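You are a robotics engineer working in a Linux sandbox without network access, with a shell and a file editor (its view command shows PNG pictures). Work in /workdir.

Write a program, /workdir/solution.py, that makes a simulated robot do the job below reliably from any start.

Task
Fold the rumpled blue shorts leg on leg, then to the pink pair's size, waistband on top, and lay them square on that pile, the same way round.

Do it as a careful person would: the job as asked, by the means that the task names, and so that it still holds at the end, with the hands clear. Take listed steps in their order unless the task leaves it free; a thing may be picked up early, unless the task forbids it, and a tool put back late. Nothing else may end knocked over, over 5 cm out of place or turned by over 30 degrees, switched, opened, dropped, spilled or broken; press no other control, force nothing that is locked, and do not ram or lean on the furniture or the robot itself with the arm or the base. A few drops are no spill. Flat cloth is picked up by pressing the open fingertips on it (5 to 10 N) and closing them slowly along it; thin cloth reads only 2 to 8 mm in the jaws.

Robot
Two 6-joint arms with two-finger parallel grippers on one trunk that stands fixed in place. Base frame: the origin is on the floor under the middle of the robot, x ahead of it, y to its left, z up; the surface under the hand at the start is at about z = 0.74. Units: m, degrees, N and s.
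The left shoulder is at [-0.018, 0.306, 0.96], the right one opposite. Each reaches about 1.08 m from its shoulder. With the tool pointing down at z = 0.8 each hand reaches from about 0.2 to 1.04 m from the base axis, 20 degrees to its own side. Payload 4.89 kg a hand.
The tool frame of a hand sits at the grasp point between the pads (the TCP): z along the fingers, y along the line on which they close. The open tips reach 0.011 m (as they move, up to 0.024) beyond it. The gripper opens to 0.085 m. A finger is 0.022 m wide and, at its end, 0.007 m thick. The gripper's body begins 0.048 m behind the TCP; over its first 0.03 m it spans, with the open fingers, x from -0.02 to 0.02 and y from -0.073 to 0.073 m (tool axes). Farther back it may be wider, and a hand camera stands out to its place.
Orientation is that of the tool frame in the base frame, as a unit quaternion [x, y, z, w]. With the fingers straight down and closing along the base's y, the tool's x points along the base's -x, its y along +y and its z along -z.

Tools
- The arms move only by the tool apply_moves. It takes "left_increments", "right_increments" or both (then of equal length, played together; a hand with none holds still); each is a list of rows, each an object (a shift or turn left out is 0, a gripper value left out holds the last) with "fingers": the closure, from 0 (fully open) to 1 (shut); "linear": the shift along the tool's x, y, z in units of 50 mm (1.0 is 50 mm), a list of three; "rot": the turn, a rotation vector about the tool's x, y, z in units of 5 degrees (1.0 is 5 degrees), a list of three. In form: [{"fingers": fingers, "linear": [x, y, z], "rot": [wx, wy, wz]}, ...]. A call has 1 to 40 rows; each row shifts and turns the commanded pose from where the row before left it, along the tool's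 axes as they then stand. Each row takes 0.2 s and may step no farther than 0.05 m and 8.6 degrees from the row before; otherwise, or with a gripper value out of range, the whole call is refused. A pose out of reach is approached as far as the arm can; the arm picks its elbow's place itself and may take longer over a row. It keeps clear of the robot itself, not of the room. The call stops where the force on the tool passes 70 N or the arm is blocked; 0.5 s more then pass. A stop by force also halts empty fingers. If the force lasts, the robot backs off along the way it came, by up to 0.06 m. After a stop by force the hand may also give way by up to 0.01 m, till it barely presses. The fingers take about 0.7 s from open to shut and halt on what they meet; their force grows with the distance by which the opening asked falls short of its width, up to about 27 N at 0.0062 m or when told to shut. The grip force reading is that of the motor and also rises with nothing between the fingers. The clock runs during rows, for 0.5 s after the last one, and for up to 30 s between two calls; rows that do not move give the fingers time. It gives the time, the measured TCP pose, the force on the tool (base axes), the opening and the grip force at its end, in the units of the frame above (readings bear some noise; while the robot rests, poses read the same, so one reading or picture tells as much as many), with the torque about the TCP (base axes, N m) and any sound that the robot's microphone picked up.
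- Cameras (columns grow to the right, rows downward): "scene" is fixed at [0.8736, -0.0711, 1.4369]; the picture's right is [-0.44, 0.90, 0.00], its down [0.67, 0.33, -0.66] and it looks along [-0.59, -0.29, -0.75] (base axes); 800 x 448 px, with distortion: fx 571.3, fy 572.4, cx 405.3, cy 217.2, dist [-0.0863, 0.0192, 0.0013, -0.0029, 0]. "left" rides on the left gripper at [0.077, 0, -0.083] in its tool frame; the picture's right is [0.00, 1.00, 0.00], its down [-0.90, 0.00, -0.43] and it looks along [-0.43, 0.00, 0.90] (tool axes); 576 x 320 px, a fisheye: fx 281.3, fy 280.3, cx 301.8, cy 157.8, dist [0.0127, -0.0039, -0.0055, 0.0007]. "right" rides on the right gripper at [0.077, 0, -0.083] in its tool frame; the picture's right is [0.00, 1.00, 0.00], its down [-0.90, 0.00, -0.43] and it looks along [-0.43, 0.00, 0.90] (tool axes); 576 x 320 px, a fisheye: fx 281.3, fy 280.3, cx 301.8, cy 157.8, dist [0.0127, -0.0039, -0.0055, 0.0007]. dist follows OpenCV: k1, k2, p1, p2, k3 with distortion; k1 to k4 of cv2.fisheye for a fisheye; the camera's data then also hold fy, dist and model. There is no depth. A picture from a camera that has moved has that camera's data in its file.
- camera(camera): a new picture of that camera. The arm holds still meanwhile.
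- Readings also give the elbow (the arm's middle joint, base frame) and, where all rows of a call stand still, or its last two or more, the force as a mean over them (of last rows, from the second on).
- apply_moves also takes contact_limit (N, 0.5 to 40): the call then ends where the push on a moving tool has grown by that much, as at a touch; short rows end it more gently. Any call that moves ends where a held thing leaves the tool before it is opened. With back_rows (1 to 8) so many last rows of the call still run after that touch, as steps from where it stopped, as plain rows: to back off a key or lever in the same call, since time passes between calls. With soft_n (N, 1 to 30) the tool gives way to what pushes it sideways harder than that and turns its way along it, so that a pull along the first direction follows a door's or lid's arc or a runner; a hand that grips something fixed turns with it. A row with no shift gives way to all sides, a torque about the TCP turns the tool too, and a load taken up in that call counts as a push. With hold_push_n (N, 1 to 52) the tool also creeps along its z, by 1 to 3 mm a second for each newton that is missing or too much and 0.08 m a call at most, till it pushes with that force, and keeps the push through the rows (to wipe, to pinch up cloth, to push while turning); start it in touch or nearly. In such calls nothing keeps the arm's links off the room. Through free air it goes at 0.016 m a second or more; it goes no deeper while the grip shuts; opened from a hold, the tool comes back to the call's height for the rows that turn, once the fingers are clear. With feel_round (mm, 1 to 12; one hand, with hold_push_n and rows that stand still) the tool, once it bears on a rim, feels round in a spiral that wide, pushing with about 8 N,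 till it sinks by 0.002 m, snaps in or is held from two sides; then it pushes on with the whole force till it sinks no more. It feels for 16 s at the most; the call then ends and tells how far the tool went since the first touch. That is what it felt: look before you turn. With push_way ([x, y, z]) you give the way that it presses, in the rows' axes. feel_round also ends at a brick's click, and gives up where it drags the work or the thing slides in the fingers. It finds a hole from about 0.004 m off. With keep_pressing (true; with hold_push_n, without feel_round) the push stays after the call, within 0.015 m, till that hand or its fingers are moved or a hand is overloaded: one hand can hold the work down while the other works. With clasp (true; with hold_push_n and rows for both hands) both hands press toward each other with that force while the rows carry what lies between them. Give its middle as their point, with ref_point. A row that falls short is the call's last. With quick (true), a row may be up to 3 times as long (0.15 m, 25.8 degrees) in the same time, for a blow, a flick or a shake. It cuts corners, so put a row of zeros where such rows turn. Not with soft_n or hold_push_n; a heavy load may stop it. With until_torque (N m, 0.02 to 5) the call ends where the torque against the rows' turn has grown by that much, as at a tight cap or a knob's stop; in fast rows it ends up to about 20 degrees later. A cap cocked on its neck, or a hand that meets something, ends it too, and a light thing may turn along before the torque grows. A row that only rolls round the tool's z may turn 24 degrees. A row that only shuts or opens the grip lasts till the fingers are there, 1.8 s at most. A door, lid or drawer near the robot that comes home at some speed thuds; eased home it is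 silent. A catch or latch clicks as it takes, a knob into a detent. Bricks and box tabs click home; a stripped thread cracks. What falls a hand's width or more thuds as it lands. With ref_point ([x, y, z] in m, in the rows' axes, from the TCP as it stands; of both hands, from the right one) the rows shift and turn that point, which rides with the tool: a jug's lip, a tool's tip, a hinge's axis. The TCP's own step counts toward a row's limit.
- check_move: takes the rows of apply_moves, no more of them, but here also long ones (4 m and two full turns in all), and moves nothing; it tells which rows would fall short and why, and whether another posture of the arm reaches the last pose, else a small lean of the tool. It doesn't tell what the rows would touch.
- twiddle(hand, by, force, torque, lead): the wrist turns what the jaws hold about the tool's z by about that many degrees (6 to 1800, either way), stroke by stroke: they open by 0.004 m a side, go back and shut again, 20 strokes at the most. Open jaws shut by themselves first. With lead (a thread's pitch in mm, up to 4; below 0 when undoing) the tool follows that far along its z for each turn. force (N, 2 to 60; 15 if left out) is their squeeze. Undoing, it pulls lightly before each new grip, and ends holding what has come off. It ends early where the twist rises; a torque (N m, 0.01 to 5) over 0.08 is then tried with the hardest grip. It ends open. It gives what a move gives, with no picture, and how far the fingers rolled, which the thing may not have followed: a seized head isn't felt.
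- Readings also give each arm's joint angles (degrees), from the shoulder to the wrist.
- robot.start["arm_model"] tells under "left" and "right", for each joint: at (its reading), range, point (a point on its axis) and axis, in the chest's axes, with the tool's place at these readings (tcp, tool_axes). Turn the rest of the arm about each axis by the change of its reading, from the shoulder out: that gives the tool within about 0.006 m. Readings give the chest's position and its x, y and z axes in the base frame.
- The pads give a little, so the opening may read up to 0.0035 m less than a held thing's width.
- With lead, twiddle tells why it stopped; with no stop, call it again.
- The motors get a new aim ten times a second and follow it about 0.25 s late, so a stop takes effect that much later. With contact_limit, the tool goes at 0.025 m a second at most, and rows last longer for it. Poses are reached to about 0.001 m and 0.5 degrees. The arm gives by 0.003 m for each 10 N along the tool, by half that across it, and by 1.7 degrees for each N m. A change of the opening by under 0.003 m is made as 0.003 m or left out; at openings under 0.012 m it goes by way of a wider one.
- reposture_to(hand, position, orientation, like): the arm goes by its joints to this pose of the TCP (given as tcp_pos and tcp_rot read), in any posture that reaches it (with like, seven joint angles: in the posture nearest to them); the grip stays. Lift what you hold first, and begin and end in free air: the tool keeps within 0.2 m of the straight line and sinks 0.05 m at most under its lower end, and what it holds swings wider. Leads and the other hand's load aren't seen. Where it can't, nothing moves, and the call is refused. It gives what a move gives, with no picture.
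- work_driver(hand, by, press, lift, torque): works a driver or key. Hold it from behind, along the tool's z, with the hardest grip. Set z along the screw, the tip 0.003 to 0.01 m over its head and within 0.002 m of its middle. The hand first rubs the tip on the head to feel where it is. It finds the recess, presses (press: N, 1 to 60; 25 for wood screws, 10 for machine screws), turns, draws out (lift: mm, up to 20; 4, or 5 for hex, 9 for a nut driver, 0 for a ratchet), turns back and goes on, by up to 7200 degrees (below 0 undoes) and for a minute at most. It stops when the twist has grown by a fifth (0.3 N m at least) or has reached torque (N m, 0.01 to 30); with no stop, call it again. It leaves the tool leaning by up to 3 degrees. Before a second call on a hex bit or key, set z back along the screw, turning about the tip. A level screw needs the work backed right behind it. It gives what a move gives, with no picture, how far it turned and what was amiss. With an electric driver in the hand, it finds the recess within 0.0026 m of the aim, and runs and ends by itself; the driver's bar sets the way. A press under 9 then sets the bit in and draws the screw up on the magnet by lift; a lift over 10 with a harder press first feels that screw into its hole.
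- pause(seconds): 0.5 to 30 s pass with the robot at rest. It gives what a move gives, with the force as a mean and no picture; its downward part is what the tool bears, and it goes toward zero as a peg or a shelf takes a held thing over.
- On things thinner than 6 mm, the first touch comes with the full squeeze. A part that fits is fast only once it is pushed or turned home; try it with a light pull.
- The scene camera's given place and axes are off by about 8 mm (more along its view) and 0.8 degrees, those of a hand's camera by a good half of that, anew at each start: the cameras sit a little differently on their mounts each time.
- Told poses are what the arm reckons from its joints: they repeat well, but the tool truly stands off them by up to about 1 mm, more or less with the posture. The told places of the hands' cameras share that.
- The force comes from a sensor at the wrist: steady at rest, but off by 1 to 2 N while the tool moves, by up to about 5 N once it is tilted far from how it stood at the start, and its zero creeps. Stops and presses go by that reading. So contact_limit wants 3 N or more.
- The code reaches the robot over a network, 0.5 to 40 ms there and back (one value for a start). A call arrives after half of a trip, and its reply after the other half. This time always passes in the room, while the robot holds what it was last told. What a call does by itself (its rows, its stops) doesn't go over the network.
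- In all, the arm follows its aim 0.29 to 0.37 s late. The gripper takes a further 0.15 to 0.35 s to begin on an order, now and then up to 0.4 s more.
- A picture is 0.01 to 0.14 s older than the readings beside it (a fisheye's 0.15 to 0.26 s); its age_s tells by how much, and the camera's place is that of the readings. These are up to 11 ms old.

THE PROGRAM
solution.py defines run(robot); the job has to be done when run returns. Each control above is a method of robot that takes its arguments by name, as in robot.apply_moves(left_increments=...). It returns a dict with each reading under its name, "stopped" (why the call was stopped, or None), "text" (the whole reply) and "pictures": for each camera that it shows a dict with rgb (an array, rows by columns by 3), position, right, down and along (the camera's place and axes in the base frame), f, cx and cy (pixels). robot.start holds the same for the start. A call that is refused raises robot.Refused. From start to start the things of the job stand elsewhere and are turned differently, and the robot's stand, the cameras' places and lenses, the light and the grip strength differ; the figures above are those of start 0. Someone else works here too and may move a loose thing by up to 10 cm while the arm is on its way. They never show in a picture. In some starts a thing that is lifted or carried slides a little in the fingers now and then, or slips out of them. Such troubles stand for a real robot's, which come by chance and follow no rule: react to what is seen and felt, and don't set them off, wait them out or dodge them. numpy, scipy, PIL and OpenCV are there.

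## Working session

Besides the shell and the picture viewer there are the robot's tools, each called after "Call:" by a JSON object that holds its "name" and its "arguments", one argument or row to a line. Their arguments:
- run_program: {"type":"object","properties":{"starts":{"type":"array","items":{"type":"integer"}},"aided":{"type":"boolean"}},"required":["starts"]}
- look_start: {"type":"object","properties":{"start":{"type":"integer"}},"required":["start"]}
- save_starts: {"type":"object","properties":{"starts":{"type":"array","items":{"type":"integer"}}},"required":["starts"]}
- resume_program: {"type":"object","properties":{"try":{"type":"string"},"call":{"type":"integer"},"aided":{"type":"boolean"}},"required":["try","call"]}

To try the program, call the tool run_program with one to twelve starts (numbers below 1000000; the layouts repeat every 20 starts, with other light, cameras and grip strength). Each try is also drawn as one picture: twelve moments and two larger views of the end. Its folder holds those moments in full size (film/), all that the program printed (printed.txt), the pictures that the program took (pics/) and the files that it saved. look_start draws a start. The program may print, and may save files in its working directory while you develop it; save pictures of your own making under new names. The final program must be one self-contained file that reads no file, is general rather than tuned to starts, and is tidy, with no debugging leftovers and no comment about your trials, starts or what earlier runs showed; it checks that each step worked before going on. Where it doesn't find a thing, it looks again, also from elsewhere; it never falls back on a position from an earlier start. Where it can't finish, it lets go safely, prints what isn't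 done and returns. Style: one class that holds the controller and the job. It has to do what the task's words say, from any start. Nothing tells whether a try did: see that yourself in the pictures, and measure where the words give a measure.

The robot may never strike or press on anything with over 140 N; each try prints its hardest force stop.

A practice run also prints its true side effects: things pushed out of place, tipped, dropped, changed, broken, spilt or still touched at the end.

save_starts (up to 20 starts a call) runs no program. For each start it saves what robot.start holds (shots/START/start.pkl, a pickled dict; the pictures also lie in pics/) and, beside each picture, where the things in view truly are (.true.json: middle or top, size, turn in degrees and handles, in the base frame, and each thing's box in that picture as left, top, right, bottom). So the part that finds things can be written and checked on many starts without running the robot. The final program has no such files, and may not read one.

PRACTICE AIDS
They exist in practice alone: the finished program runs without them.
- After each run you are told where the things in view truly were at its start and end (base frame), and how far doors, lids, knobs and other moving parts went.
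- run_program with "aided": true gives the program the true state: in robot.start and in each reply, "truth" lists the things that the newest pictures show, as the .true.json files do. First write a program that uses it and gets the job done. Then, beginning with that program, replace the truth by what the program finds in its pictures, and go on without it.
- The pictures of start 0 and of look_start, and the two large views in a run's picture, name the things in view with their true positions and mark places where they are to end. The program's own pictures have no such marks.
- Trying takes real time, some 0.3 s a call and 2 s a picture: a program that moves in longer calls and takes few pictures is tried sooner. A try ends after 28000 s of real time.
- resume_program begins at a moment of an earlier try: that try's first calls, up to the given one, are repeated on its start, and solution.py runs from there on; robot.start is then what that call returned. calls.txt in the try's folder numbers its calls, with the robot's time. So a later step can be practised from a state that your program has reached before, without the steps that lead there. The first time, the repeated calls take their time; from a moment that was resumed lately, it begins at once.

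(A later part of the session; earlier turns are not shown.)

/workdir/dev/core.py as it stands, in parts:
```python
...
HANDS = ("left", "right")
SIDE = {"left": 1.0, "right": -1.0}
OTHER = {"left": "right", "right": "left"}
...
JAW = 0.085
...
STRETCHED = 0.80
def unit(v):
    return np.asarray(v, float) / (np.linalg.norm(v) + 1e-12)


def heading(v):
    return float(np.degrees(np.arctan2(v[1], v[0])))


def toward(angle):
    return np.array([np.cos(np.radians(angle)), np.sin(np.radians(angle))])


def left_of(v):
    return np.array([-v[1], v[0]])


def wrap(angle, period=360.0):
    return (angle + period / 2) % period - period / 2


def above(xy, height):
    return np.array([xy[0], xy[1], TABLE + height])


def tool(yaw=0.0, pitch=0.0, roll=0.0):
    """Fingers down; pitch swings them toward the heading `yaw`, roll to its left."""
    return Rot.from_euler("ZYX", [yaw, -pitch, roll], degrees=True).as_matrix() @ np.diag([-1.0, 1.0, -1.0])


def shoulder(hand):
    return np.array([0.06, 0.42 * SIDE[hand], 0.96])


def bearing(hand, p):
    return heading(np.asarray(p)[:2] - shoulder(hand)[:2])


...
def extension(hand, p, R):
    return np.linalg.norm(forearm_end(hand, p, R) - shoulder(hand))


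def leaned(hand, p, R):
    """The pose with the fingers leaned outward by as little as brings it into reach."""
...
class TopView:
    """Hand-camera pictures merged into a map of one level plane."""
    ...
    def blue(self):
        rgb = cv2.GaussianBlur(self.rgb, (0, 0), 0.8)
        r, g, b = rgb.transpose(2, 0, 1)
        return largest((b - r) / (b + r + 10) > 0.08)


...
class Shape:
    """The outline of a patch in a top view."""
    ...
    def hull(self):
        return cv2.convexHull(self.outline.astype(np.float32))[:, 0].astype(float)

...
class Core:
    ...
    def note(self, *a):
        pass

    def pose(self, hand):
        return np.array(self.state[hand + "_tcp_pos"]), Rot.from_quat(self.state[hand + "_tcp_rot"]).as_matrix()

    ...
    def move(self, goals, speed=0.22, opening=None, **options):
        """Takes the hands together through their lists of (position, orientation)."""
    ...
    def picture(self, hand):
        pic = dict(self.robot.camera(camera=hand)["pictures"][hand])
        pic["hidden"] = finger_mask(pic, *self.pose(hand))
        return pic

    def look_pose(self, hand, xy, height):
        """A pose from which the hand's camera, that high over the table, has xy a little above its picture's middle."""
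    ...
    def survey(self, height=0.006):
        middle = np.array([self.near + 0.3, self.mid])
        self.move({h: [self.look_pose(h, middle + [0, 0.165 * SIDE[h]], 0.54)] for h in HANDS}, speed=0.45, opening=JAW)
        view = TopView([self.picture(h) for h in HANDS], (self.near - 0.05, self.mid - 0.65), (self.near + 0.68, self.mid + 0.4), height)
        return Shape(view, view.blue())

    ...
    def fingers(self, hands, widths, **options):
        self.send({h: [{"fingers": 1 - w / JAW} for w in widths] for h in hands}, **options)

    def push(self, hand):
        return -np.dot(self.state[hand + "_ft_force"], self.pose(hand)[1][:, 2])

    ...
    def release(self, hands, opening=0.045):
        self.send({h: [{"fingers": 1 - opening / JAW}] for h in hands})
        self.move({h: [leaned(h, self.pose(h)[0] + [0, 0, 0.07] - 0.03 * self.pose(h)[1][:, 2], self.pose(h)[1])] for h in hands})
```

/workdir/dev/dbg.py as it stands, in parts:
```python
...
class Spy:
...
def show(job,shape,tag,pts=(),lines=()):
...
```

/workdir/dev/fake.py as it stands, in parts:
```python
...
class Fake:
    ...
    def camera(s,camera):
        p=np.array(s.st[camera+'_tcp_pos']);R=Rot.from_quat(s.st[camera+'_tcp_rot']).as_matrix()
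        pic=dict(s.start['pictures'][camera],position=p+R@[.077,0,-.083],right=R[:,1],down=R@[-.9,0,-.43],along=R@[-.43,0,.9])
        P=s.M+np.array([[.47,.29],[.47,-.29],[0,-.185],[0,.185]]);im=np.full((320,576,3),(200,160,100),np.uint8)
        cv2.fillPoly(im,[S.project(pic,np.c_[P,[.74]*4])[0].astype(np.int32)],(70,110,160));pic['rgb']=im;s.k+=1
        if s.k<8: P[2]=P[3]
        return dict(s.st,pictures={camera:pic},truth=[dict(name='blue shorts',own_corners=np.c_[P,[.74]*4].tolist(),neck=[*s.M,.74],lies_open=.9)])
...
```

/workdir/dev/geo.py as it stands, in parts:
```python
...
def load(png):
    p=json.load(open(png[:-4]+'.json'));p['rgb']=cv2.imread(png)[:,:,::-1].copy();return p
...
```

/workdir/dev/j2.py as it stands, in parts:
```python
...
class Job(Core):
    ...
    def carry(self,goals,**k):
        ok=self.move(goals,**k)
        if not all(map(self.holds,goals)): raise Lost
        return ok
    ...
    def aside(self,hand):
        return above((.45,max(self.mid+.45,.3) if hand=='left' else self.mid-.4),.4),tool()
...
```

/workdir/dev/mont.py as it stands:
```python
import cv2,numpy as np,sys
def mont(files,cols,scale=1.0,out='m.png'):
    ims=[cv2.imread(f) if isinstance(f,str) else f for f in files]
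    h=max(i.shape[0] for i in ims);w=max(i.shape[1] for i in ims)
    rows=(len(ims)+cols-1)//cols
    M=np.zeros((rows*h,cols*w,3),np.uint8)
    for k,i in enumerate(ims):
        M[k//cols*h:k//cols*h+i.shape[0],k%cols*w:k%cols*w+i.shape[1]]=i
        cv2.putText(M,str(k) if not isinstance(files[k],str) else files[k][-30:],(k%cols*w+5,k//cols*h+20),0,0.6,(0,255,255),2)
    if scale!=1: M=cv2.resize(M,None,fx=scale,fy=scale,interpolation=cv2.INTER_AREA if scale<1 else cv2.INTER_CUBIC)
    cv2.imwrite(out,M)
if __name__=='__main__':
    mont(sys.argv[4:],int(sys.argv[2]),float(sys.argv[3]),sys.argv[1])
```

View /workdir/dev/m1.png

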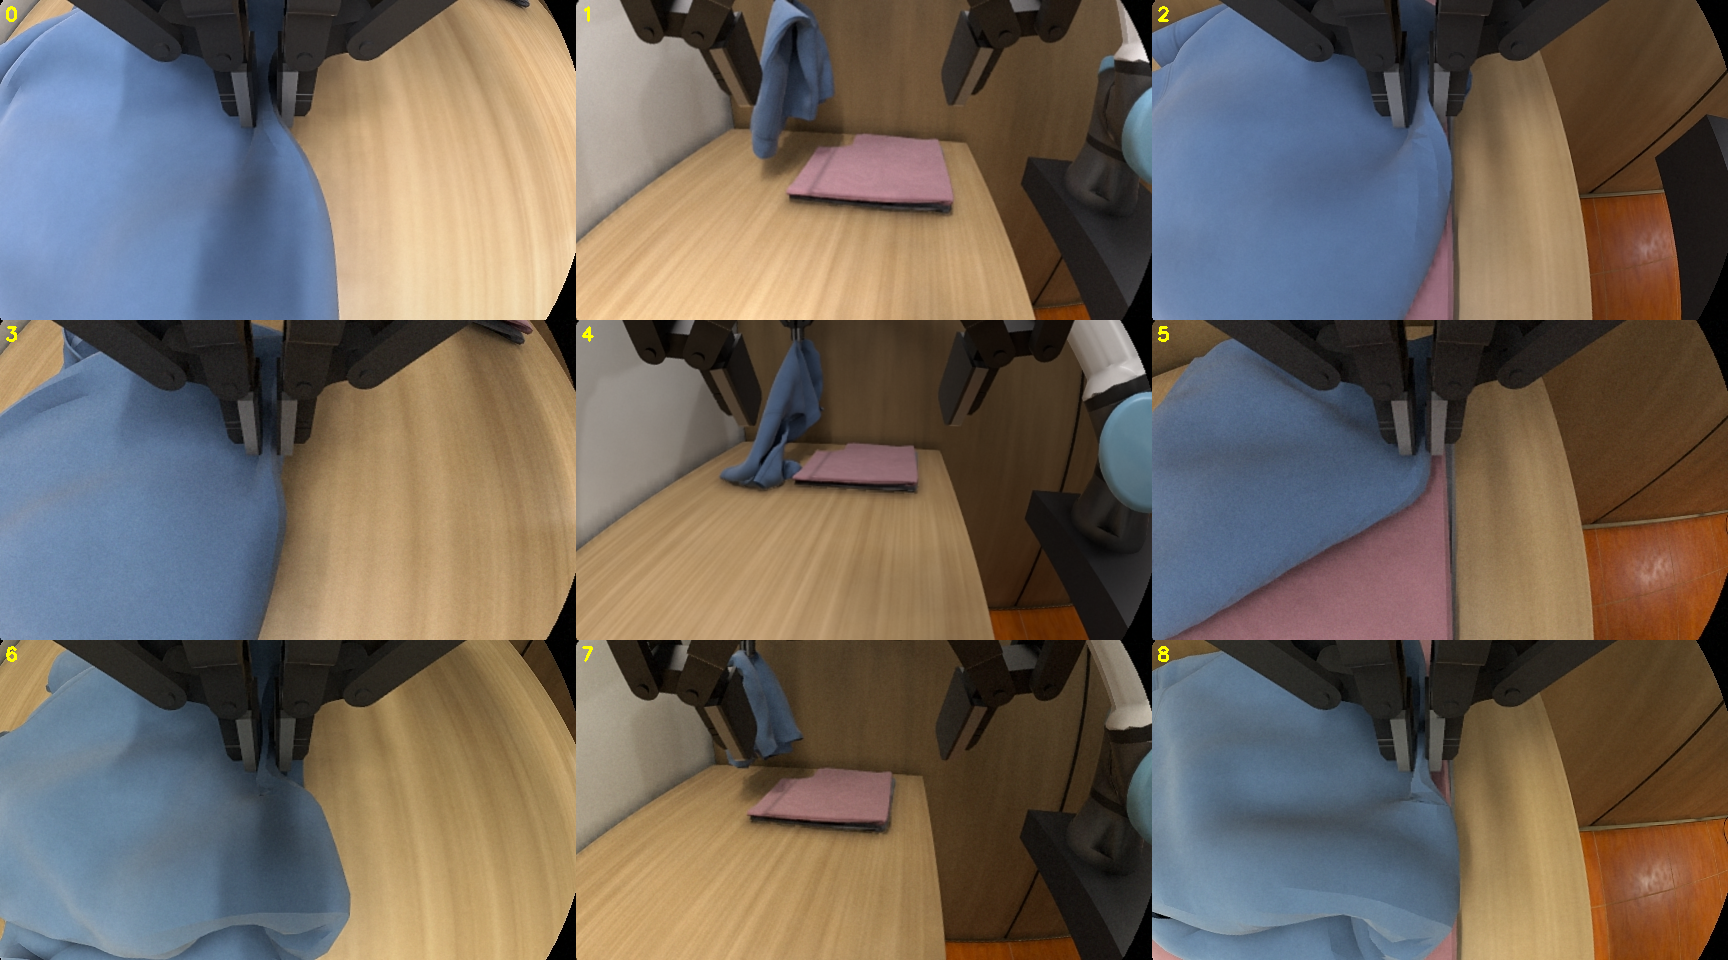

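```bash
cd /workdir && python3 - <<'E'
import cv2,glob,sys,pickle
sys.path.insert(0,'dev')
from mont import mont
ims=[]
for s in (0,1,2,3,9,18,7,11,4,5,6,8):
    fs=sorted(glob.glob(f'runs/010_start{s}/v*.png'))[:4]
    for f in fs:
        im=cv2.imread(f)[70:350,20:440].copy();cv2.putText(im,str(s),(5,20),0,.7,(0,255,255),2);ims.append(im)
mont(ims,8,.59,'dev/m1.png')
E
```

```text
(no output)
```

View /workdir/dev/m1.png

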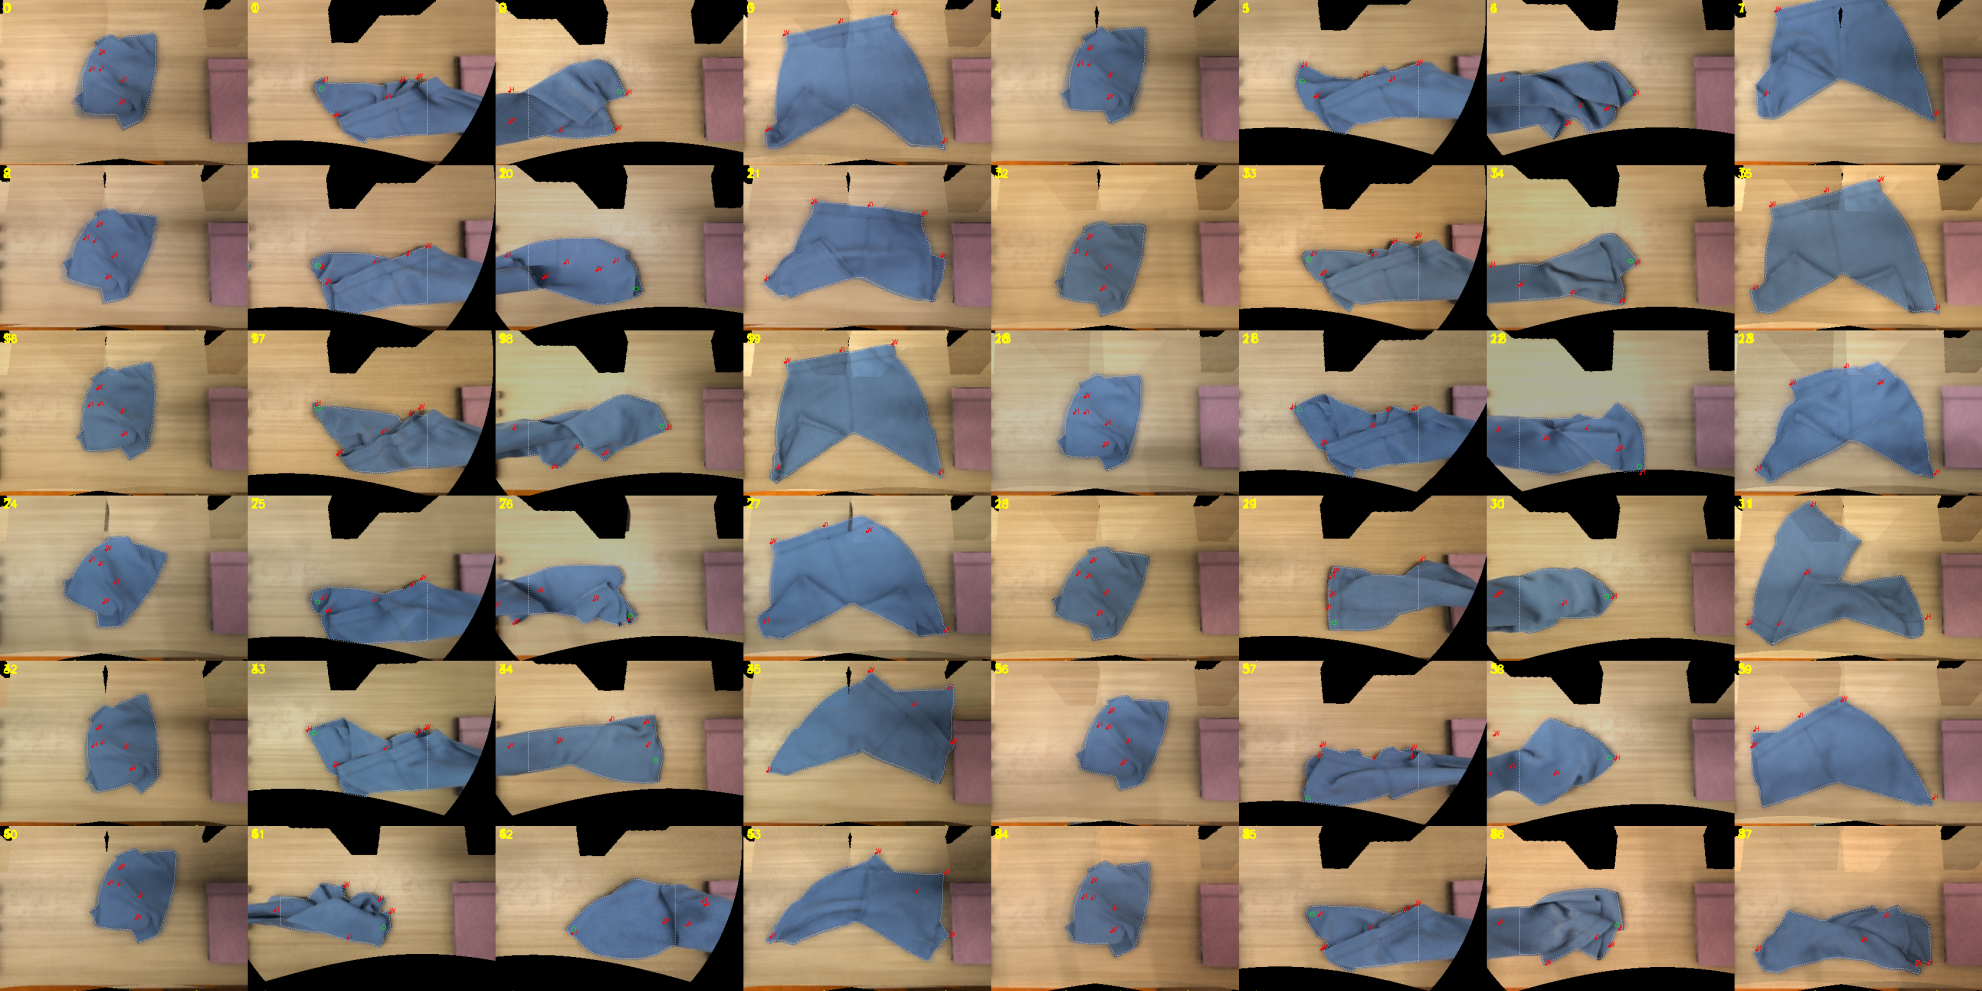

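```bash
cd /workdir && python3 - <<'E'
import re,glob
rows=[]
for f in sorted(glob.glob('runs/010_*/log.txt')):
    L=[l for l in open(f) if l.startswith('[') and 't=' in l]
    def P(l):
        t=float(re.search(r't=([\d.]+)',l)[1])
        return t,{m[0]:(float(m[1]),int(m[2])) for m in re.findall(r'\| (\w) \[.*?\] F\[.*?\] w([\d.]+) g(\d+)',l)}
    out=[]
    for i,l in enumerate(L[:-3]):
        if 'hold_push' in l and 'hold_push' not in L[i+1]:
            a,b,c,d=[P(x) for x in L[i:i+4]]
            for h in b[1]:
                out.append(f"{b[1][h][0]}/{b[1][h][1]}>{c[1][h][0]}/{c[1][h][1]}({c[0]-b[0]:.1f})>{'/'.join(map(str,d[1].get(h,'')))}")
    print(f[9:-8],'  '.join(out[:16]))
E
grep -h -A1 'hold_push' runs/00[4-6]*/log.txt | grep -v '^    T' | cut -c1-200 | head -40
```

```text
start0 5.8/21>5.8/26(1.2)>5.0/27  7.6/21>7.6/20(0.8)>  4.3/7>4.7/6(5.6)>4.0/5  9.7/22>9.7/22(0.8)>9.4/22  10.1/24>10.1/25(0.8)>10.1/25  4.7/8>4.0/27(1.2)>4.0/27  8.6/27>8.6/27(1.2)>5.8/19  9.4/16>7.9/25(1.4)>5.0/18  6.1/14>6.1/15(5.6)>4.3/27
start1 5.3/27>5.3/28(0.8)>4.8/25  3.7/11>3.7/9(5.6)>  3.2/8>3.2/8(5.6)>2.8/6  5.3/9>5.3/8(5.6)>3.9/4  6.0/16>5.3/36(5.6)>4.4/36  6.0/16>5.3/36(5.6)>4.4/36  3.2/8>3.2/9(5.6)>2.8/6  3.2/8>3.2/8(5.6)>3.2/7  6.4/18>6.4/18(5.6)>4.4/36
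start11 4.1/16>4.1/16(5.6)>3.6/16  5.5/14>4.8/43(1.2)>  2.9/6>2.9/6(5.6)>1.7/43  5.3/14>4.3/43(1.4)>4.1/43  3.1/11>3.1/10(5.7)>  7.2/23>6.5/43(1.4)>6.0/43  5.5/13>4.8/43(1.2)>4.8/43  2.9/11>2.9/10(5.6)>  2.9/9>2.9/8(5.6)>2.4/6  5.3/14>4.3/43(5.7)>4.3/43  4.1/7>4.1/8(5.7)>4.1/6  6.7/20>6.7/20(5.6)>4.3/43  7.2/24>7.2/25(5.6)>4.1/43  5.3/11>5.3/11(5.6)>4.1/7  6.5/19>6.5/19(5.7)>4.3/43
start18 5.1/12>4.1/43(1.3)>3.7/43  2.7/5>2.0/43(1.2)>  2.4/16>2.4/16(5.7)>2.4/15  4.8/12>4.8/12(5.7)>4.4/10  5.1/14>4.8/43(1.1)>  3.7/8>3.7/8(5.7)>3.1/6  4.4/5>4.4/5(5.7)>4.8/6  6.5/19>5.1/42(1.1)>  6.5/19>6.5/19(5.7)>4.8/43  5.1/18>4.8/43(1.3)>4.8/43  3.7/8>3.7/8(5.7)>  3.1/8>3.1/8(5.7)>2.4/6  5.1/13>4.4/43(1.3)>4.4/43  4.8/11>4.8/11(5.7)>  5.4/15>4.8/43(1.1)>4.8/42  5.4/16>4.8/43(1.1)>4.8/44
start2 7.0/16>7.0/16(0.9)>5.1/24  3.1/14>2.7/23(0.8)>  5.5/8>4.7/23(1.3)>4.3/24  4.7/13>2.7/24(1.0)>2.3/24  10.5/18>10.5/18(1.0)>10.5/18  4.7/6>4.7/6(5.6)>3.5/3  8.6/17>8.6/17(5.6)>5.1/23  6.6/10>6.6/10(5.6)>4.3/24  9.0/16>9.0/17(0.8)>6.6/12
start3 5.5/33>5.5/34(0.8)>4.9/31  5.2/33>5.2/41(1.3)>  4.3/6>4.3/6(5.6)>4.3/6  2.9/41>2.9/41(1.2)>2.9/41  5.2/15>4.3/41(1.2)>4.3/40  5.5/19>5.2/41(0.8)>5.2/41  3.2/41>3.2/40(0.8)>3.2/41  4.1/5>4.1/5(5.6)>2.3/41  9.9/25>9.9/24(0.9)>4.1/41
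start4 6.7/13>6.7/13(0.8)>5.3/22  4.3/3>3.6/4(5.6)>  10.3/11>5.3/14(1.3)>4.0/22  4.8/6>4.8/5(5.7)>3.6/3  2.9/3>2.9/2(5.7)>1.9/22  5.6/7>4.3/22(5.7)>4.3/22  3.6/9>3.6/9(5.7)>0.0/0  5.6/7>4.3/22(1.2)>4.0/22  5.3/7>4.0/22(1.2)>  7.2/11>6.0/22(1.0)>5.6/21  8.4/15>8.4/15(0.9)>6.0/9  10.8/15>10.8/15(0.9)>  7.2/12>7.2/11(5.6)>6.7/11  9.2/15>9.2/15(0.5)>9.2/15  4.3/3>3.2/22(1.1)>  5.6/7>4.8/21(1.1)>4.3/22
start5 11.2/21>11.2/21(0.9)>2.3/8  5.9/10>5.3/27(1.2)>  3.6/5>3.6/6(5.6)>2.6/4  5.6/9>4.0/27(1.3)>3.3/27  5.3/7>4.3/27(1.3)>4.0/26  6.9/20>6.9/20(0.8)>5.3/27  5.0/19>5.0/19(0.8)>3.3/27  5.9/10>5.3/26(1.0)>5.3/27  12.9/18>12.9/18(0.8)>7.9/22
start6 3.6/12>3.6/12(5.7)>3.2/11  6.1/26>6.1/26(0.9)>  4.0/7>4.0/6(5.7)>3.6/5  9.7/30>9.7/30(1.3)>8.0/25  6.1/15>3.6/35(1.3)>2.9/35  2.9/0>0.0/28(1.6)>0.0/28  2.9/0>0.0/29(1.6)>0.0/28  4.0/0>0.0/28(1.6)>0.0/28  2.5/0>0.0/28(1.6)>0.0/28  2.9/0>0.0/28(1.6)>0.0/29  3.6/0>0.0/28(1.6)>0.0/28
start7 5.9/14>4.9/45(1.4)>4.6/44  3.8/4>2.4/45(1.4)>  3.2/1>1.8/44(1.4)>1.8/45  3.8/3>2.4/45(1.3)>2.4/45  6.6/15>6.6/16(5.7)>  3.8/5>3.8/4(5.8)>2.8/44  3.5/27>3.5/28(5.7)>2.8/45  5.3/11>5.3/12(5.7)>4.9/10  5.9/18>5.9/18(5.8)>3.8/45  4.9/10>3.5/45(5.8)>3.5/45  2.4/3>1.8/44(1.1)>1.8/44  6.3/30>6.3/30(1.0)>3.8/45
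start8 7.3/14>7.3/15(0.9)>5.3/23  9.2/14>8.4/23(1.6)>  2.4/14>2.4/17(0.8)>2.0/17  7.9/13>7.3/23(1.6)>2.9/22  4.8/5>4.4/5(5.7)>  5.5/5>4.0/22(1.3)>4.0/23  5.3/6>3.3/23(1.1)>3.3/23  3.5/4>3.5/4(5.6)>  9.2/14>6.4/23(1.5)>5.3/22  4.8/6>3.5/23(1.1)>3.3/23  7.9/14>7.9/13(1.1)>4.0/23  10.3/14>10.3/15(0.8)>10.3/15  10.8/14>10.8/14(0.8)>6.8/14  9.2/16>4.8/15(1.3)>4.8/15  5.9/9>4.8/23(1.3)>4.4/23  8.8/16>8.8/16(5.7)>4.4/22
start9 7.1/15>7.1/15(0.9)>4.8/23  9.9/22>9.7/23(0.9)>  4.8/20>4.8/20(0.9)>4.3/20  5.6/7>3.2/23(1.1)>3.2/23  5.2/6>4.1/23(1.1)>4.1/23  8.0/15>8.0/14(1.1)>4.1/23  10.4/10>8.8/22(1.1)>6.4/18  5.6/8>3.2/23(1.3)>2.8/23  5.2/8>4.3/23(1.3)>4.1/23
[7 t=11.0 r=30] right=13 hold_push_n=7.0 | r [0.712, -0.416, 0.77] F[0.9, -0.3, 7.1] w6.1 g20
--
[16 t=35.4 r=157] left=13 hold_push_n=7.0 | l [0.505, -0.149, 0.769] F[-0.4, 0.4, 8.1] w1.4 g26
--
[29 t=61.8 r=281] right=13 hold_push_n=7.0 | r [0.575, -0.368, 0.766] F[-0.9, -0.3, 6.7] w4.3 g17
--
[7 t=12.3 r=28] left=13 hold_push_n=7.0 | l [0.603, -0.004, 0.767] F[0.4, -0.4, 6.5] w3.7 g43
--
[16 t=33.5 r=123] right=13 hold_push_n=7.0 | r [0.768, -0.103, 0.766] F[0.2, 0.4, 6.2] w2.4 g43
--
[29 t=62.2 r=246] left=13 hold_push_n=7.0 | l [0.623, 0.216, 0.766] F[0.1, 1.3, 7.1] w2.0 g43
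--
[7 t=12.7 r=33] left=13 hold_push_n=7.0 | l [0.612, -0.185, 0.77] F[0.9, 0.1, 6.6] w5.3 g22
--
[16 t=33.3 r=129] right=13 hold_push_n=7.0 | r [0.4, -0.202, 0.766] F[0.9, 0.5, 5.3] w1.9 g20
--
[29 t=61.5 r=247] left=13 hold_push_n=7.0 | l [0.435, 0.119, 0.769] F[-0.8, -0.2, 5.0] w8.9 g22
--
[7 t=15.5 r=45] left=13 hold_push_n=7.0 | l [0.378, 0.018, 0.767] F[-0.4, -1.5, 7.2] w6.5 g4
--
[16 t=40.2 r=165] right=13 hold_push_n=7.0 | r [0.493, 0.01, 0.766] F[0.7, -0.1, 7.0] w4.7 g5
--
[29 t=71.7 r=307] left=13 hold_push_n=7.0 | l [0.5, 0.31, 0.768] F[-0.1, -1.7, 7.2] w6.1 g4
--
[7 t=11.7 r=29] left=13 hold_push_n=7.0 | l [0.74, -0.151, 0.767] F[0.0, 0.1, 7.2] w7.3 g26
--
[16 t=37.7 r=158] right=13 hold_push_n=7.0 | r [0.668, -0.117, 0.766] F[0.6, 1.5, 6.5] w2.4 g20
--
[29 t=65.6 r=278] left=13 hold_push_n=7.0 | l [0.735, 0.2, 0.769] F[0.1, -1.2, 6.6] w5.3 g30
--
[7 t=16.2 r=47] left=13 hold_push_n=7.0 | l [0.49, -0.002, 0.767] F[-0.1, -0.5, 7.2] w6.9 g3
--
[8 t=110.9 r=42] left=12 right=12 hold_push_n=7.0 | l [0.744, -0.091, 0.767] F[-0.5, -4.8, 8.1] w6.5 g6 | r [0.772, -0.412, 0.767] F[-1.7, 5.6, 6.3] w8.3 g26
--
[8 t=118.2 r=52] left=12 right=12 hold_push_n=7.0 | l [0.968, 0.185, 0.768] F[0.5, -1.8, 6.9] w7.1 g8 | r [0.957, -0.122, 0.769] F[-0.3, 2.8, 6.8] w6.8 g14
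```

```bash
cd /workdir
cat > dev/j3.py <<'E'
def tip(w): return -0.0332+np.sqrt(0.0572**2-(w/2-0.006)**2)
class Job3(Job):
    def snap(self): self.robot.camera(camera='scene')
    def grip(self,hand,xy,jaws,opening,sweep=0.,tilt=0.,under=.002,later=0.):
        """jaws end at xy; sweep=1: the finger on the `jaws` side stands still"""
        n=toward(jaws);b=bearing(hand,xy)-later/2;yaw=b+wrap(jaws+90-b,180);s=np.sign(left_of(toward(yaw))@n)
        best=None
        for pitch in range(-32,33,4):
            R=tool(yaw,pitch,s*tilt)
            f=lambda w,R=R,pitch=pitch: above(xy-n*sweep*w/2,under+w/2*np.sin(np.radians(tilt))+.011*abs(np.sin(np.radians(pitch))))-tip(w)*R[:,2]
            c=abs(pitch)+1e4*max(extension(hand,f(opening),R)-STRETCHED,0)
            if best is None or c<best[0]: best=(c,f,R)
        return dict(at=best[1],R=best[2],yaw=yaw,opening=opening,p=best[1](0))
    def pinch3(self,gs):
        rows={}
        self.move2({h:[leaned(h,g['at'](g['opening'])+[0,0,.08],g['R']),(g['at'](g['opening'])+[0,0,.03],g['R'])] for h,g in gs.items()},.4,{h:g['opening'] for h,g in gs.items()})
        self.move({h:[(g['at'](g['opening'])+[0,0,.008],g['R']),(g['at'](g['opening'])+[0,0,.002],g['R']),(g['at'](g['opening']),g['R'])] for h,g in gs.items()},speed=.12)
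        for _ in range(3):
            light=[h for h in gs if self.push(h)<3.5]
            if not light: break
            self.send({h:[{}]*4 for h in light},hold_push_n=7)
        n=int(np.ceil((max(g['opening'] for g in gs.values())-.014)/.006))
        for h,g in gs.items():
            ws=list(np.linspace(g['opening'],.014,n+1))+[0]
            rows[h]=[{'fingers':1-b/JAW,'linear':(g['R'].T@(g['at'](b)-g['at'](a))/.05).tolist()} for a,b in zip(ws,ws[1:])]+[{}]*5
            rows[h]+=[{'linear':(g['R'].T@[0,0,z]/.05).tolist()} for z in (.002,.002,.002,.002,.004,.008)]
        self.send(rows)
        weak=[h for h in gs if self.state[h+'_grip_force']<12]
        if weak: self.note('weak');self.fingers(weak,[0.])
    def move2(self,goals,speed,openings):
        send=self.send
        def s(rows,**k):
            for h in rows:
                for r in rows[h]: r['fingers']=1-openings[h]/JAW
            return send(rows,**k)
        self.send=s;self.move(goals,speed=speed);self.send=send
    def notch(self,sh):
        o=sh.outline;hull=np.sort(cv2.convexHull(o.astype(np.float32),returnPoints=False).ravel());best=None
        for a,b in zip(hull,np.append(hull[1:],hull[0]+len(o))):
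            q=o[np.arange(a,b+1)%len(o)];dep=np.abs((q-q[0])@left_of(unit(q[-1]-q[0])))
            if best is None or dep.max()>best[0]: best=(dep.max(),a+dep.argmax())
        i=best[1];C=o[i%len(o)];d=unit(o[(i+60)%len(o)]+o[(i-60)%len(o)]-2*C);I=[]
        for s in (1,-1):
            q=o[(i+s*np.arange(125))%len(o)];I.append(q[np.argmax(np.abs((q-C)@left_of(unit(q[-1]-C))))])
        return C,d,sorted(I,key=lambda p:-p@left_of(d))
    def close_gap(self,sh):
        C,d,I=self.notch(sh);e=left_of(d);h='right'
        self.move({OTHER[h]:[self.aside(OTHER[h])]},speed=.45)
        ax=unit(C-self.T()[4]);k=int(abs((I[1]-C)@left_of(ax))>abs((I[0]-C)@left_of(ax)));s=1-2*k
        g=self.grip(h,I[k]+s*e*.025-d*.012,heading(-d),.036);self.pinch3({h:g})
        p,R=self.pose(h);mv=np.append(I[1-k]-I[k]-s*e*.005,0)
        self.carry({h:[(p+mv,R),(p+mv-[0,0,.016],R)]},speed=.1);self.release([h],.036)
    def m2(self,sh):
        C,d,I=self.notch(sh);N=self.T()[4];M=(I[0]+I[1])/2;d=unit(M-N);e=left_of(d);gap=abs((I[0]-I[1])@e)
        show(self,sh,f'm2 gap{gap:.3f}',[C,*I])
        src={'left':N+d*.02,'right':M-d*(.02+abs((I[0]-I[1])@d)/2)}
        gs={'left':self.grip('left',src['left'],heading(e),.045),'right':self.grip('right',src['right'],heading(e),min(.045+gap,JAW))}
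        self.pinch3(gs);self.snap()
        P=lambda y,z:{h:leaned(h,above(src[h]+e*y,z),tool(gs[h]['yaw'])) for h in HANDS}
        go=lambda seq,**k:self.carry({h:[q[h] for q in seq] for h in HANDS},**k)
        go([P(0,.2),P(-.03,.33),P(-.2,.32)],speed=.18);self.snap()
        go([P(-.15,.27),P(-.05,.2),P(.17,.032)],speed=.16);self.snap()
        self.release(HANDS,.04)
    def fold2(self,sh):
        T=self.T();N=T[4];W=T[2:4].mean(0);e=unit(N-W);d=-left_of(e);m=(N+W)/2-e*.01
        pts=sh.points[np.abs((sh.points-m)@e)<.012];m=m+d*((pts-m)@d).min()
        h='right';self.move({OTHER[h]:[self.aside(OTHER[h])]},speed=.45)
        g=self.grip(h,m+d*.028,heading(d),.045,sweep=1,tilt=5,under=.0);self.pinch3({h:g});self.robot.camera(camera=h)
        R=tool(g['yaw']);L=.27;r=L-.02
        self.carry({h:[leaned(h,above(m+d*(L-r*np.cos(t)),.035+r*.9*np.sin(t)),R) for t in np.linspace(0,np.pi/2,6)[1:]]},speed=.18);self.snap()
        self.carry({h:[leaned(h,above(m+d*(L-r*np.cos(t)),.04+r*.9*np.sin(t)),R) for t in np.linspace(np.pi/2,np.pi,6)[1:]]},speed=.18)
        self.release([h],.04)
    def stack3(self,sh):
        (cx,cy),sz,a=cv2.minAreaRect(sh.outline.astype(np.float32));a=wrap(a,90);d=toward(a);e=left_of(d)
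        lo=(sh.points@d).min();m=sh.points[np.abs(sh.points@d-lo-.035)<.01].mean(0)
        pts=sh.points[np.abs((sh.points-m)@e)<.012];m=m+d*((pts-m)@d).min()
        off=(sh.points@e).max()-m@e
        h='right';self.move({'left':[self.aside('left')]},speed=.45)
        g=self.grip(h,m+d*.042,a,.062,sweep=1,tilt=6,under=.001);self.pinch3({h:g});self.robot.camera(camera=h)
        R=tool(g['yaw']-a);end=np.array([self.px-.137+.02,self.py+.153-off]);p=g['p']
        self.carry({h:[leaned(h,above(p[:2]+d*.03,.12),g['R']),leaned(h,above(p[:2]+d*.13,.34),g['R']),leaned(h,above(end+[.3,0],.35),R)]},speed=.15)
        self.snap()
        self.carry({h:[leaned(h,above(end+[.29,0],.31),R),(above(end+[.14,0],.17),R),(above(end,.075),R)]},speed=.12)
        self.release([h],.05)
        self.move({h:[self.look_pose(h,(self.px+.04,self.py+.1),.45)]},speed=.45,opening=JAW)
        view=TopView([self.picture(h)],(self.near-.05,self.mid-.75),(self.near+.68,self.mid+.3),.04)
        show(self,Shape(view,view.blue()),'end')
    def look(self,tag):
        sh=self.survey();show(self,sh,f'{tag} a={sh.area:.3f}');return sh
E
cat > dev/e7.py <<'E'
def run(robot):
    robot=Spy(robot);j=Job3(robot)
    j.px,j.py=.472,-.566
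    j.near,j.mid=j.px-.21,j.py+.50
    j.close_gap(j.look('flat'))
    j.m2(j.survey())
    j.look('leg')
E
cat dev/core.py dev/dbg.py dev/j2.py dev/j3.py dev/e7.py > solution.py
python3 - <<'E'
import sys,numpy as np,cv2
sys.path.insert(0,'dev');import geo
import solution as S
pics=[]
for f in('089_left','090_right'):
    p=geo.load(f'runs/010_start2/pics/{f}.png')
    for k in('position','right','down','along'):p[k]=np.array(p[k])
    p['hidden']=np.zeros(p['rgb'].shape[:2],np.uint8);p['hidden'][205:,:190]=1;p['hidden'][205:,410:]=1;pics.append(p)
v=S.TopView(pics,(.21,-.7),(.94,.33),.006);sh=S.Shape(v,v.blue())
print(S.Job3.notch(None,sh))
g=S.Job3.grip(None,'right',np.array([.5,-.2]),0,.06,1,6,0)
R=g['R'];print(g['yaw'],R[:,2])
for w in(.06,.03,0):print([np.round(g['at'](w)+R@[0,s*w/2,S.tip(w)],4) for s in(1,-1)])
E
```

```text
(array([ 0.614, -0.048]), array([0.99967143, 0.0256326 ]), [array([7.96000000e-01, 6.66133815e-16]), array([ 0.8  , -0.084])])
90.00000000000001 [ 1.04528463e-01  2.08166817e-17 -9.94521895e-01]
[array([ 0.4402, -0.2   ,  0.74  ]), array([ 0.4998, -0.2   ,  0.7463])]
[array([ 0.4701, -0.2   ,  0.74  ]), array([ 0.4999, -0.2   ,  0.7431])]
[array([ 0.5 , -0.2 ,  0.74]), array([ 0.5 , -0.2 ,  0.74])]
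```

Call:
{"name": "resume_program", "arguments": {
  "try": "010_start2",
  "call": 69,
  "aided": true
}}

```text
start 2: the program ran to its end; ended at 163 s after 29 calls; force stops 0; side effects: none; picture: runs/011_start2/film.png
truly, at the start (base frame, m): blue shorts middle [0.498, -0.071, 0.762], its own corners (two of the hem, then the upper outer ends) [[0.49, -0.089, 0.741], [0.55, 0.008, 0.741], [0.418, -0.067, 0.778], [0.595, -0.037, 0.741]], the middle of its top edge [0.542, -0.026, 0.741], 28% lying open; white miniature middle [0.519, 0.307, 0.768], turned -84.0 degrees; orange miniature middle [0.583, 0.307, 0.768], turned -95.0 degrees; teal miniature middle [0.455, 0.307, 0.768], turned -86.0 degrees; folded pink shorts middle [0.472, -0.566, 0.764], turned -89.0 degrees; red miniature middle [0.519, 0.371, 0.768], turned -89.0 degrees; blue miniature middle [0.583, 0.371, 0.768], turned -87.0 degrees; purple miniature middle [0.455, 0.371, 0.768], turned -91.0 degrees; folded grey shorts middle [0.454, -0.58, 0.748], turned -91.0 degrees; ribboned lid middle [0.352, 0.37, 0.769], turned 0.0 degrees; pink miniature middle [0.519, 0.435, 0.768], turned -94.0 degrees; green miniature middle [0.583, 0.435, 0.768], turned -92.0 degrees; yellow miniature middle [0.455, 0.435, 0.768], turned -96.0 degrees
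truly, at the end (base frame, m): blue shorts middle [0.565, -0.099, 0.761], its own corners (two of the hem, then the upper outer ends) [[0.784, -0.086, 0.741], [0.774, -0.024, 0.741], [0.332, -0.092, 0.741], [0.356, -0.16, 0.745]], the middle of its top edge [0.341, -0.087, 0.773], 26% lying open
```

```bash
cd /workdir && cat > dev/v.py <<'E'
import cv2,glob,sys
sys.path.insert(0,'dev')
from mont import mont
d=glob.glob(f'runs/{sys.argv[1]}*')[0]
ims=[cv2.imread(f) for f in sorted(glob.glob(d+'/v*.png'))]+[cv2.resize(cv2.imread(f),(652,365),interpolation=cv2.INTER_AREA)[:,20:545] for f in sorted(glob.glob(d+'/pics/*scene.png')) if '000_' not in f]
mont(ims,3,1,'dev/m1.png')
for l in open(d+'/log.txt'):
    if not l.startswith('    T') and 'camera' not in l: print(l.rstrip()[:260].replace(', ',',').replace('0.','.'))
E
python3 dev/v.py 011
```

```text
[1 t=12.1 r=1] left=1 right=1 quick=True | l [.578,.099,1.176] F[-.5,-.3,-.3] w85.0 g0 | r [.578,-.231,1.176] F[.0,.7,.6] w84.6 g0
[4 t=121.7 r=5] left=4 quick=True | l [.449,.384,1.141] F[-.1,-1.0,-.4] w85.0 g0
[5 t=123.7 r=6] right=7 quick=True | r [.792,-.103,.795] F[.1,.5,.9] w35.9 g0
[6 t=124.9 r=9] right=3 | r [.792,-.103,.766] F[-.6,.2,3.0] w35.9 g1
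[7 t=126.3 r=13] right=4 hold_push_n=7 | r [.792,-.103,.765] F[-.8,-.2,6.8] w36.3 g1
[8 t=132.1 r=32] right=16 | r [.792,-.103,.782] F[-.6,.0,-.1] w2.0 g24
[9 t=134.0 r=38] right=6 | r [.786,-.022,.769] F[.4,-.3,3.4] w2.3 g24
[10 t=135.2 r=42] right=1 | r [.786,-.022,.767] F[-.6,.3,.5] w35.9 g0
[11 t=136.4 r=44] right=3 | r [.786,-.022,.867] F[-.3,.7,-.4] w36.3 g0
[12 t=138.7 r=46] left=6 right=6 quick=True | l [.577,.099,1.176] F[.5,-.1,.1] w85.0 g0 | r [.577,-.232,1.175] F[.3,.6,.4] w85.0 g0
[15 t=141.0 r=49] left=7 right=7 quick=True | l [.363,-.052,.794] F[-.4,-1.0,.2] w45.2 g0 | r [.778,-.008,.792] F[-.1,.6,.4] w55.4 g0
[16 t=142.2 r=53] left=3 right=3 | l [.362,-.052,.765] F[-.3,.3,3.4] w45.2 g0 | r [.775,-.008,.763] F[-.5,-.4,2.5] w55.8 g0
[17 t=143.6 r=60] left=4 right=4 hold_push_n=7 | l [.362,-.053,.764] F[-1.0,.8,8.4] w45.6 g1 | r [.776,-.007,.762] F[-1.4,-.4,6.9] w55.8 g1
[18 t=154.3 r=116] left=19 right=19 | l [.362,-.052,.784] F[.0,-.4,-.4] w5.9 g6 | r [.775,-.008,.782] F[.0,-.1,-.7] w4.3 g4
  # weak
[19 t=155.1 r=121] left=1 right=1 | l [.362,-.052,.784] F[.1,-.3,-.5] w5.9 g6 | r [.775,-.007,.782] F[-.5,-.2,-.3] w4.3 g4
[21 t=157.8 r=133] left=14 right=14 | l [.369,-.109,1.068] F[.5,.1,-.6] w5.9 g6 | r [.781,-.072,1.068] F[-1.0,.2,-.8] w4.3 g3 left hand out of reach,approached as far as the arm can: row 10 (row 10: the arm would meet the other arm; short by 
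[23 t=158.7 r=137] left=17 right=17 | l [.369,-.111,1.066] F[.6,-.2,-.8] w5.9 g7 | r [.784,-.092,1.054] F[-1.1,.5,-.5] w4.3 g3 left hand out of reach,approached as far as the arm can: row 1 (row 1: the arm would meet the other arm; short by 0
[25 t=16.1 r=145] left=1 right=1 | l [.369,-.111,1.068] F[-.3,.0,-.2] w4.2 g0 | r [.784,-.093,1.054] F[-.3,1.0,.1] w4.6 g0
[26 t=16.9 r=148] left=3 right=3 | l [.369,-.111,1.093] F[.3,.3,.4] w4.2 g0 | r [.784,-.093,1.086] F[-.4,.8,-.4] w4.6 g0 left hand out of reach,approached as far as the arm can: row 1 (row 1: the arm would meet the other arm; short by .0
[27 t=163.0 r=149] left=4 right=4 quick=True | l [.576,.099,1.177] F[-.1,-.4,.0] w85.0 g0 | r [.577,-.232,1.175] F[.0,.8,.3] w85.0 g0
```

View /workdir/dev/m1.png

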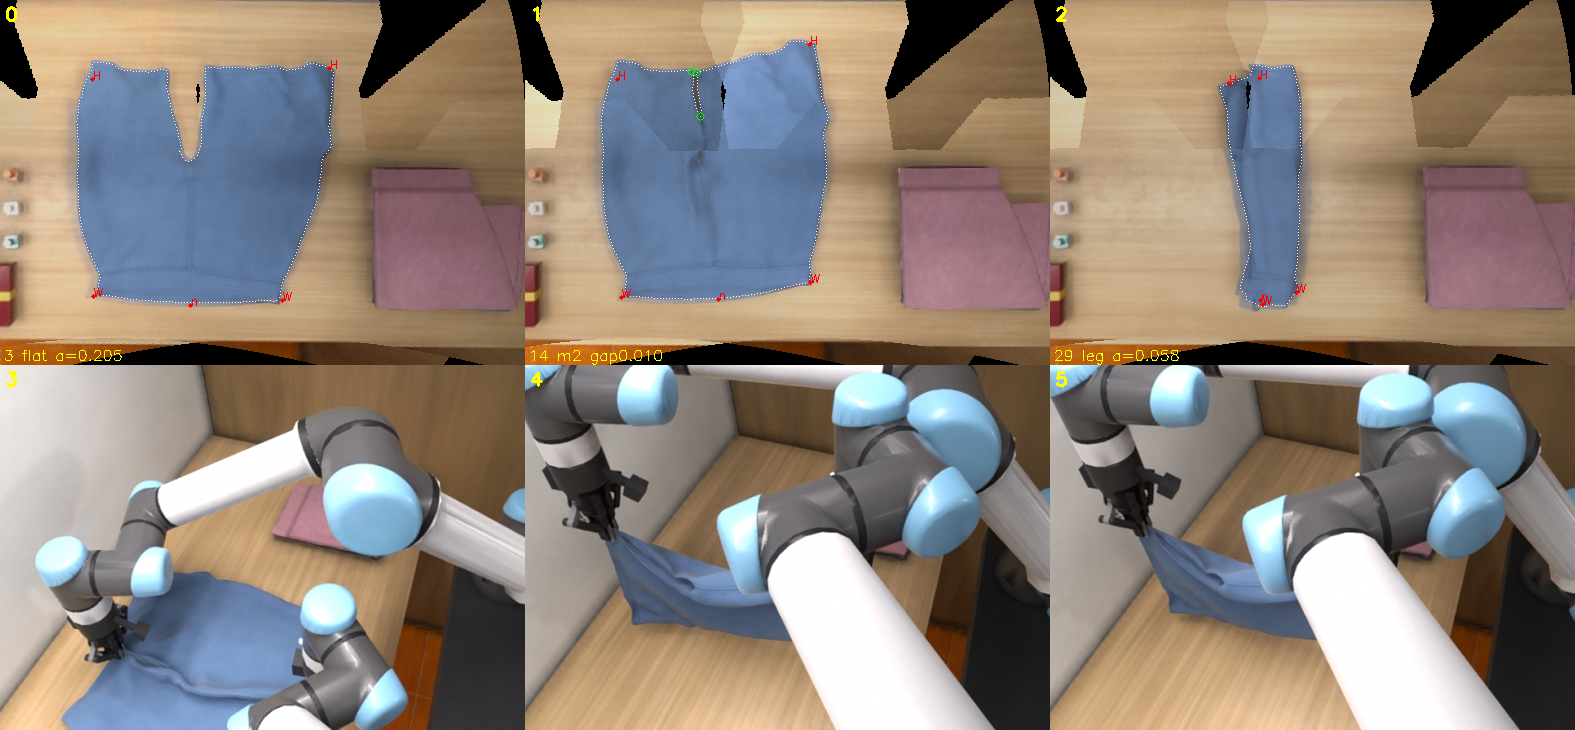

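```bash
cd /workdir && sed -i "s/.replace('0.','.')//" dev/v.py && cat dev/fake.py && cat > dev/kin.py <<'E'
from core import *
def links(hand, p, R):
    wrist = p - 0.242 * R[:, 2]
    d = wrist - shoulder(hand)
    angle = heading(d) + SIDE[hand] * np.degrees(np.arcsin(min(0.134 / np.hypot(d[0], d[1]), 1.0)))
    out, across = np.append(toward(angle), 0.0), np.append(toward(angle + 90), 0.0)
    inner = -0.134 * SIDE[hand] * across
    knuckle = wrist - 0.1 * unit(np.cross(R[:, 2], across))
    end = knuckle - inner
    r, z = (end - shoulder(hand)) @ out, end[2] - shoulder(hand)[2]
    L = np.hypot(r, z)
    rise = np.arctan2(z, r) + np.arccos(np.clip((0.425 ** 2 + L * L - 0.392 ** 2) / (0.85 * L), -1, 1))
    elbow = shoulder(hand) + 0.425 * (np.cos(rise) * out + [0, 0, np.sin(rise)])
    chain = [shoulder(hand) + inner, elbow + inner, elbow, end, knuckle, wrist, p - 0.083 * R[:, 2], p + R @ [0.077, 0, -0.083]]
    return np.array(chain)
def pts(c):
    return np.concatenate([np.linspace(a,b,8) for a,b in zip(c,c[1:])])
def gap(a,b):
    A,B=pts(links('left',*a)),pts(links('right',*b));D=np.linalg.norm(A[:,None]-B,axis=2);i,j=np.unravel_index(D.argmin(),D.shape);return D.min(),i/8,j/8
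if __name__=='__main__':
    print(links('right',np.array([.4545,-.4855,.9981]),tool()).round(3))
    print(gap((np.array([.369,-.111,1.068]),tool(6)),(np.array([.784,-.093,1.054]),tool(6))))
    print(gap((np.array([.369,-.111,1.093]),tool(6)),(np.array([.784,-.093,1.086]),tool(6))))
    print(gap((np.array([.417,-.327,.856]),tool(6)),(np.array([.836,-.383,.872]),tool(6))))
E
cd dev && python3 kin.py; grep -h 'would meet' ../runs/0*/log.txt | cut -c1-300 | grep body | head -8
```

```text
"""dry run: kinematic fake robot to catch exceptions"""
import sys,pickle,json,os;sys.path.insert(0,'/workdir');os.chdir('/tmp')
import numpy as np,solution as S
from scipy.spatial.transform import Rotation as Rot
import cv2
class Fake:
    class Refused(Exception): pass
    def __init__(s,i):
        s.start=pickle.load(open(f'/workdir/shots/{i}/start.pkl','rb'));s.st=dict(s.start);s.st['text']=''
        s.start['truth']=sum([json.load(open(f'/workdir/shots/{i}/pics/000_{c}.true.json'))['things'] for c in('scene','left','right')],[])
        px,py=[o for o in s.start['truth'] if 'pink s' in o['name']][0]['centre'][:2];s.M=np.array([max(px-.18,.36),py+.5]);s.k=0
    def pause(s,seconds): return s.st
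    def apply_moves(s,**k):
        for h in S.HANDS:
            p=np.array(s.st[h+'_tcp_pos']);R=Rot.from_quat(s.st[h+'_tcp_rot'])
            for r in k.get(h+'_increments',[]):
                m=3 if k.get('quick') else 1
                assert np.linalg.norm(r.get('linear',0))<=m and np.linalg.norm(r.get('rot',0))<=1.72*m
                p=p+R.apply(r.get('linear',[0,0,0]))*.05;R=R*Rot.from_rotvec(np.array(r.get('rot',[0,0,0]))*5,degrees=True)
                if 'fingers' in r: assert 0<=r['fingers']<=1;s.st[h+'_grip_width']=max(.085*(1-r['fingers']),.004)
                if S.extension(h,p,R.as_matrix())>.815: print('reach',h,p.round(2))
            s.st[h+'_tcp_pos']=p.tolist();s.st[h+'_tcp_rot']=R.as_quat().tolist();s.st[h+'_mean force']=[0,0,0]
        return s.st
    def camera(s,camera):
        p=np.array(s.st[camera+'_tcp_pos']);R=Rot.from_quat(s.st[camera+'_tcp_rot']).as_matrix()
        pic=dict(s.start['pictures'][camera],position=p+R@[.077,0,-.083],right=R[:,1],down=R@[-.9,0,-.43],along=R@[-.43,0,.9])
        P=s.M+np.array([[.47,.29],[.47,-.29],[0,-.185],[0,.185]]);im=np.full((320,576,3),(200,160,100),np.uint8)
        cv2.fillPoly(im,[S.project(pic,np.c_[P,[.74]*4])[0].astype(np.int32)],(70,110,160));pic['rgb']=im;s.k+=1
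        if s.k<8: P[2]=P[3]
        return dict(s.st,pictures={camera:pic},truth=[dict(name='blue shorts',own_corners=np.c_[P,[.74]*4].tolist(),neck=[*s.M,.74],lies_open=.9)])
for i in sys.argv[1:]: print(i);S.run(Fake(int(i)))
[[ 0.125 -0.303  0.96 ]
 [ 0.045 -0.259  1.375]
 [-0.02  -0.376  1.375]
 [ 0.302 -0.554  1.24 ]
 [ 0.367 -0.437  1.24 ]
 [ 0.454 -0.486  1.24 ]
 [ 0.454 -0.486  1.081]
 [ 0.378 -0.486  1.081]]
(np.float64(0.12175943219261495), np.float64(5.25), np.float64(0.875))
(np.float64(0.11825811057154026), np.float64(6.875), np.float64(0.75))
(np.float64(0.12293839450913688), np.float64(4.125), np.float64(0.625))
[47 t=86.4 r=350] left=21 right=21 | l [0.288, 0.207, 0.798] F[1.0, -0.6, 1.0] w2.9 g8 | r [0.308, -0.361, 0.817] F[0.5, 0.3, 0.0] w1.9 g19 right hand out of reach, approached as far as the arm can: row 20 (row 20: the arm would meet the robot's body; short by 0.028 m and 0.0 degrees)
[49 t=99.1 r=407] left=21 right=21 | l [0.314, 0.411, 0.82] F[-0.5, -0.3, 0.0] w2.1 g35 | r [0.288, -0.16, 0.796] F[0.8, 0.6, -0.2] w2.5 g35 left hand out of reach, approached as far as the arm can: row 20 (row 20: the arm would meet the robot's body; short by 0.034 m and 0.0 degrees)
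```

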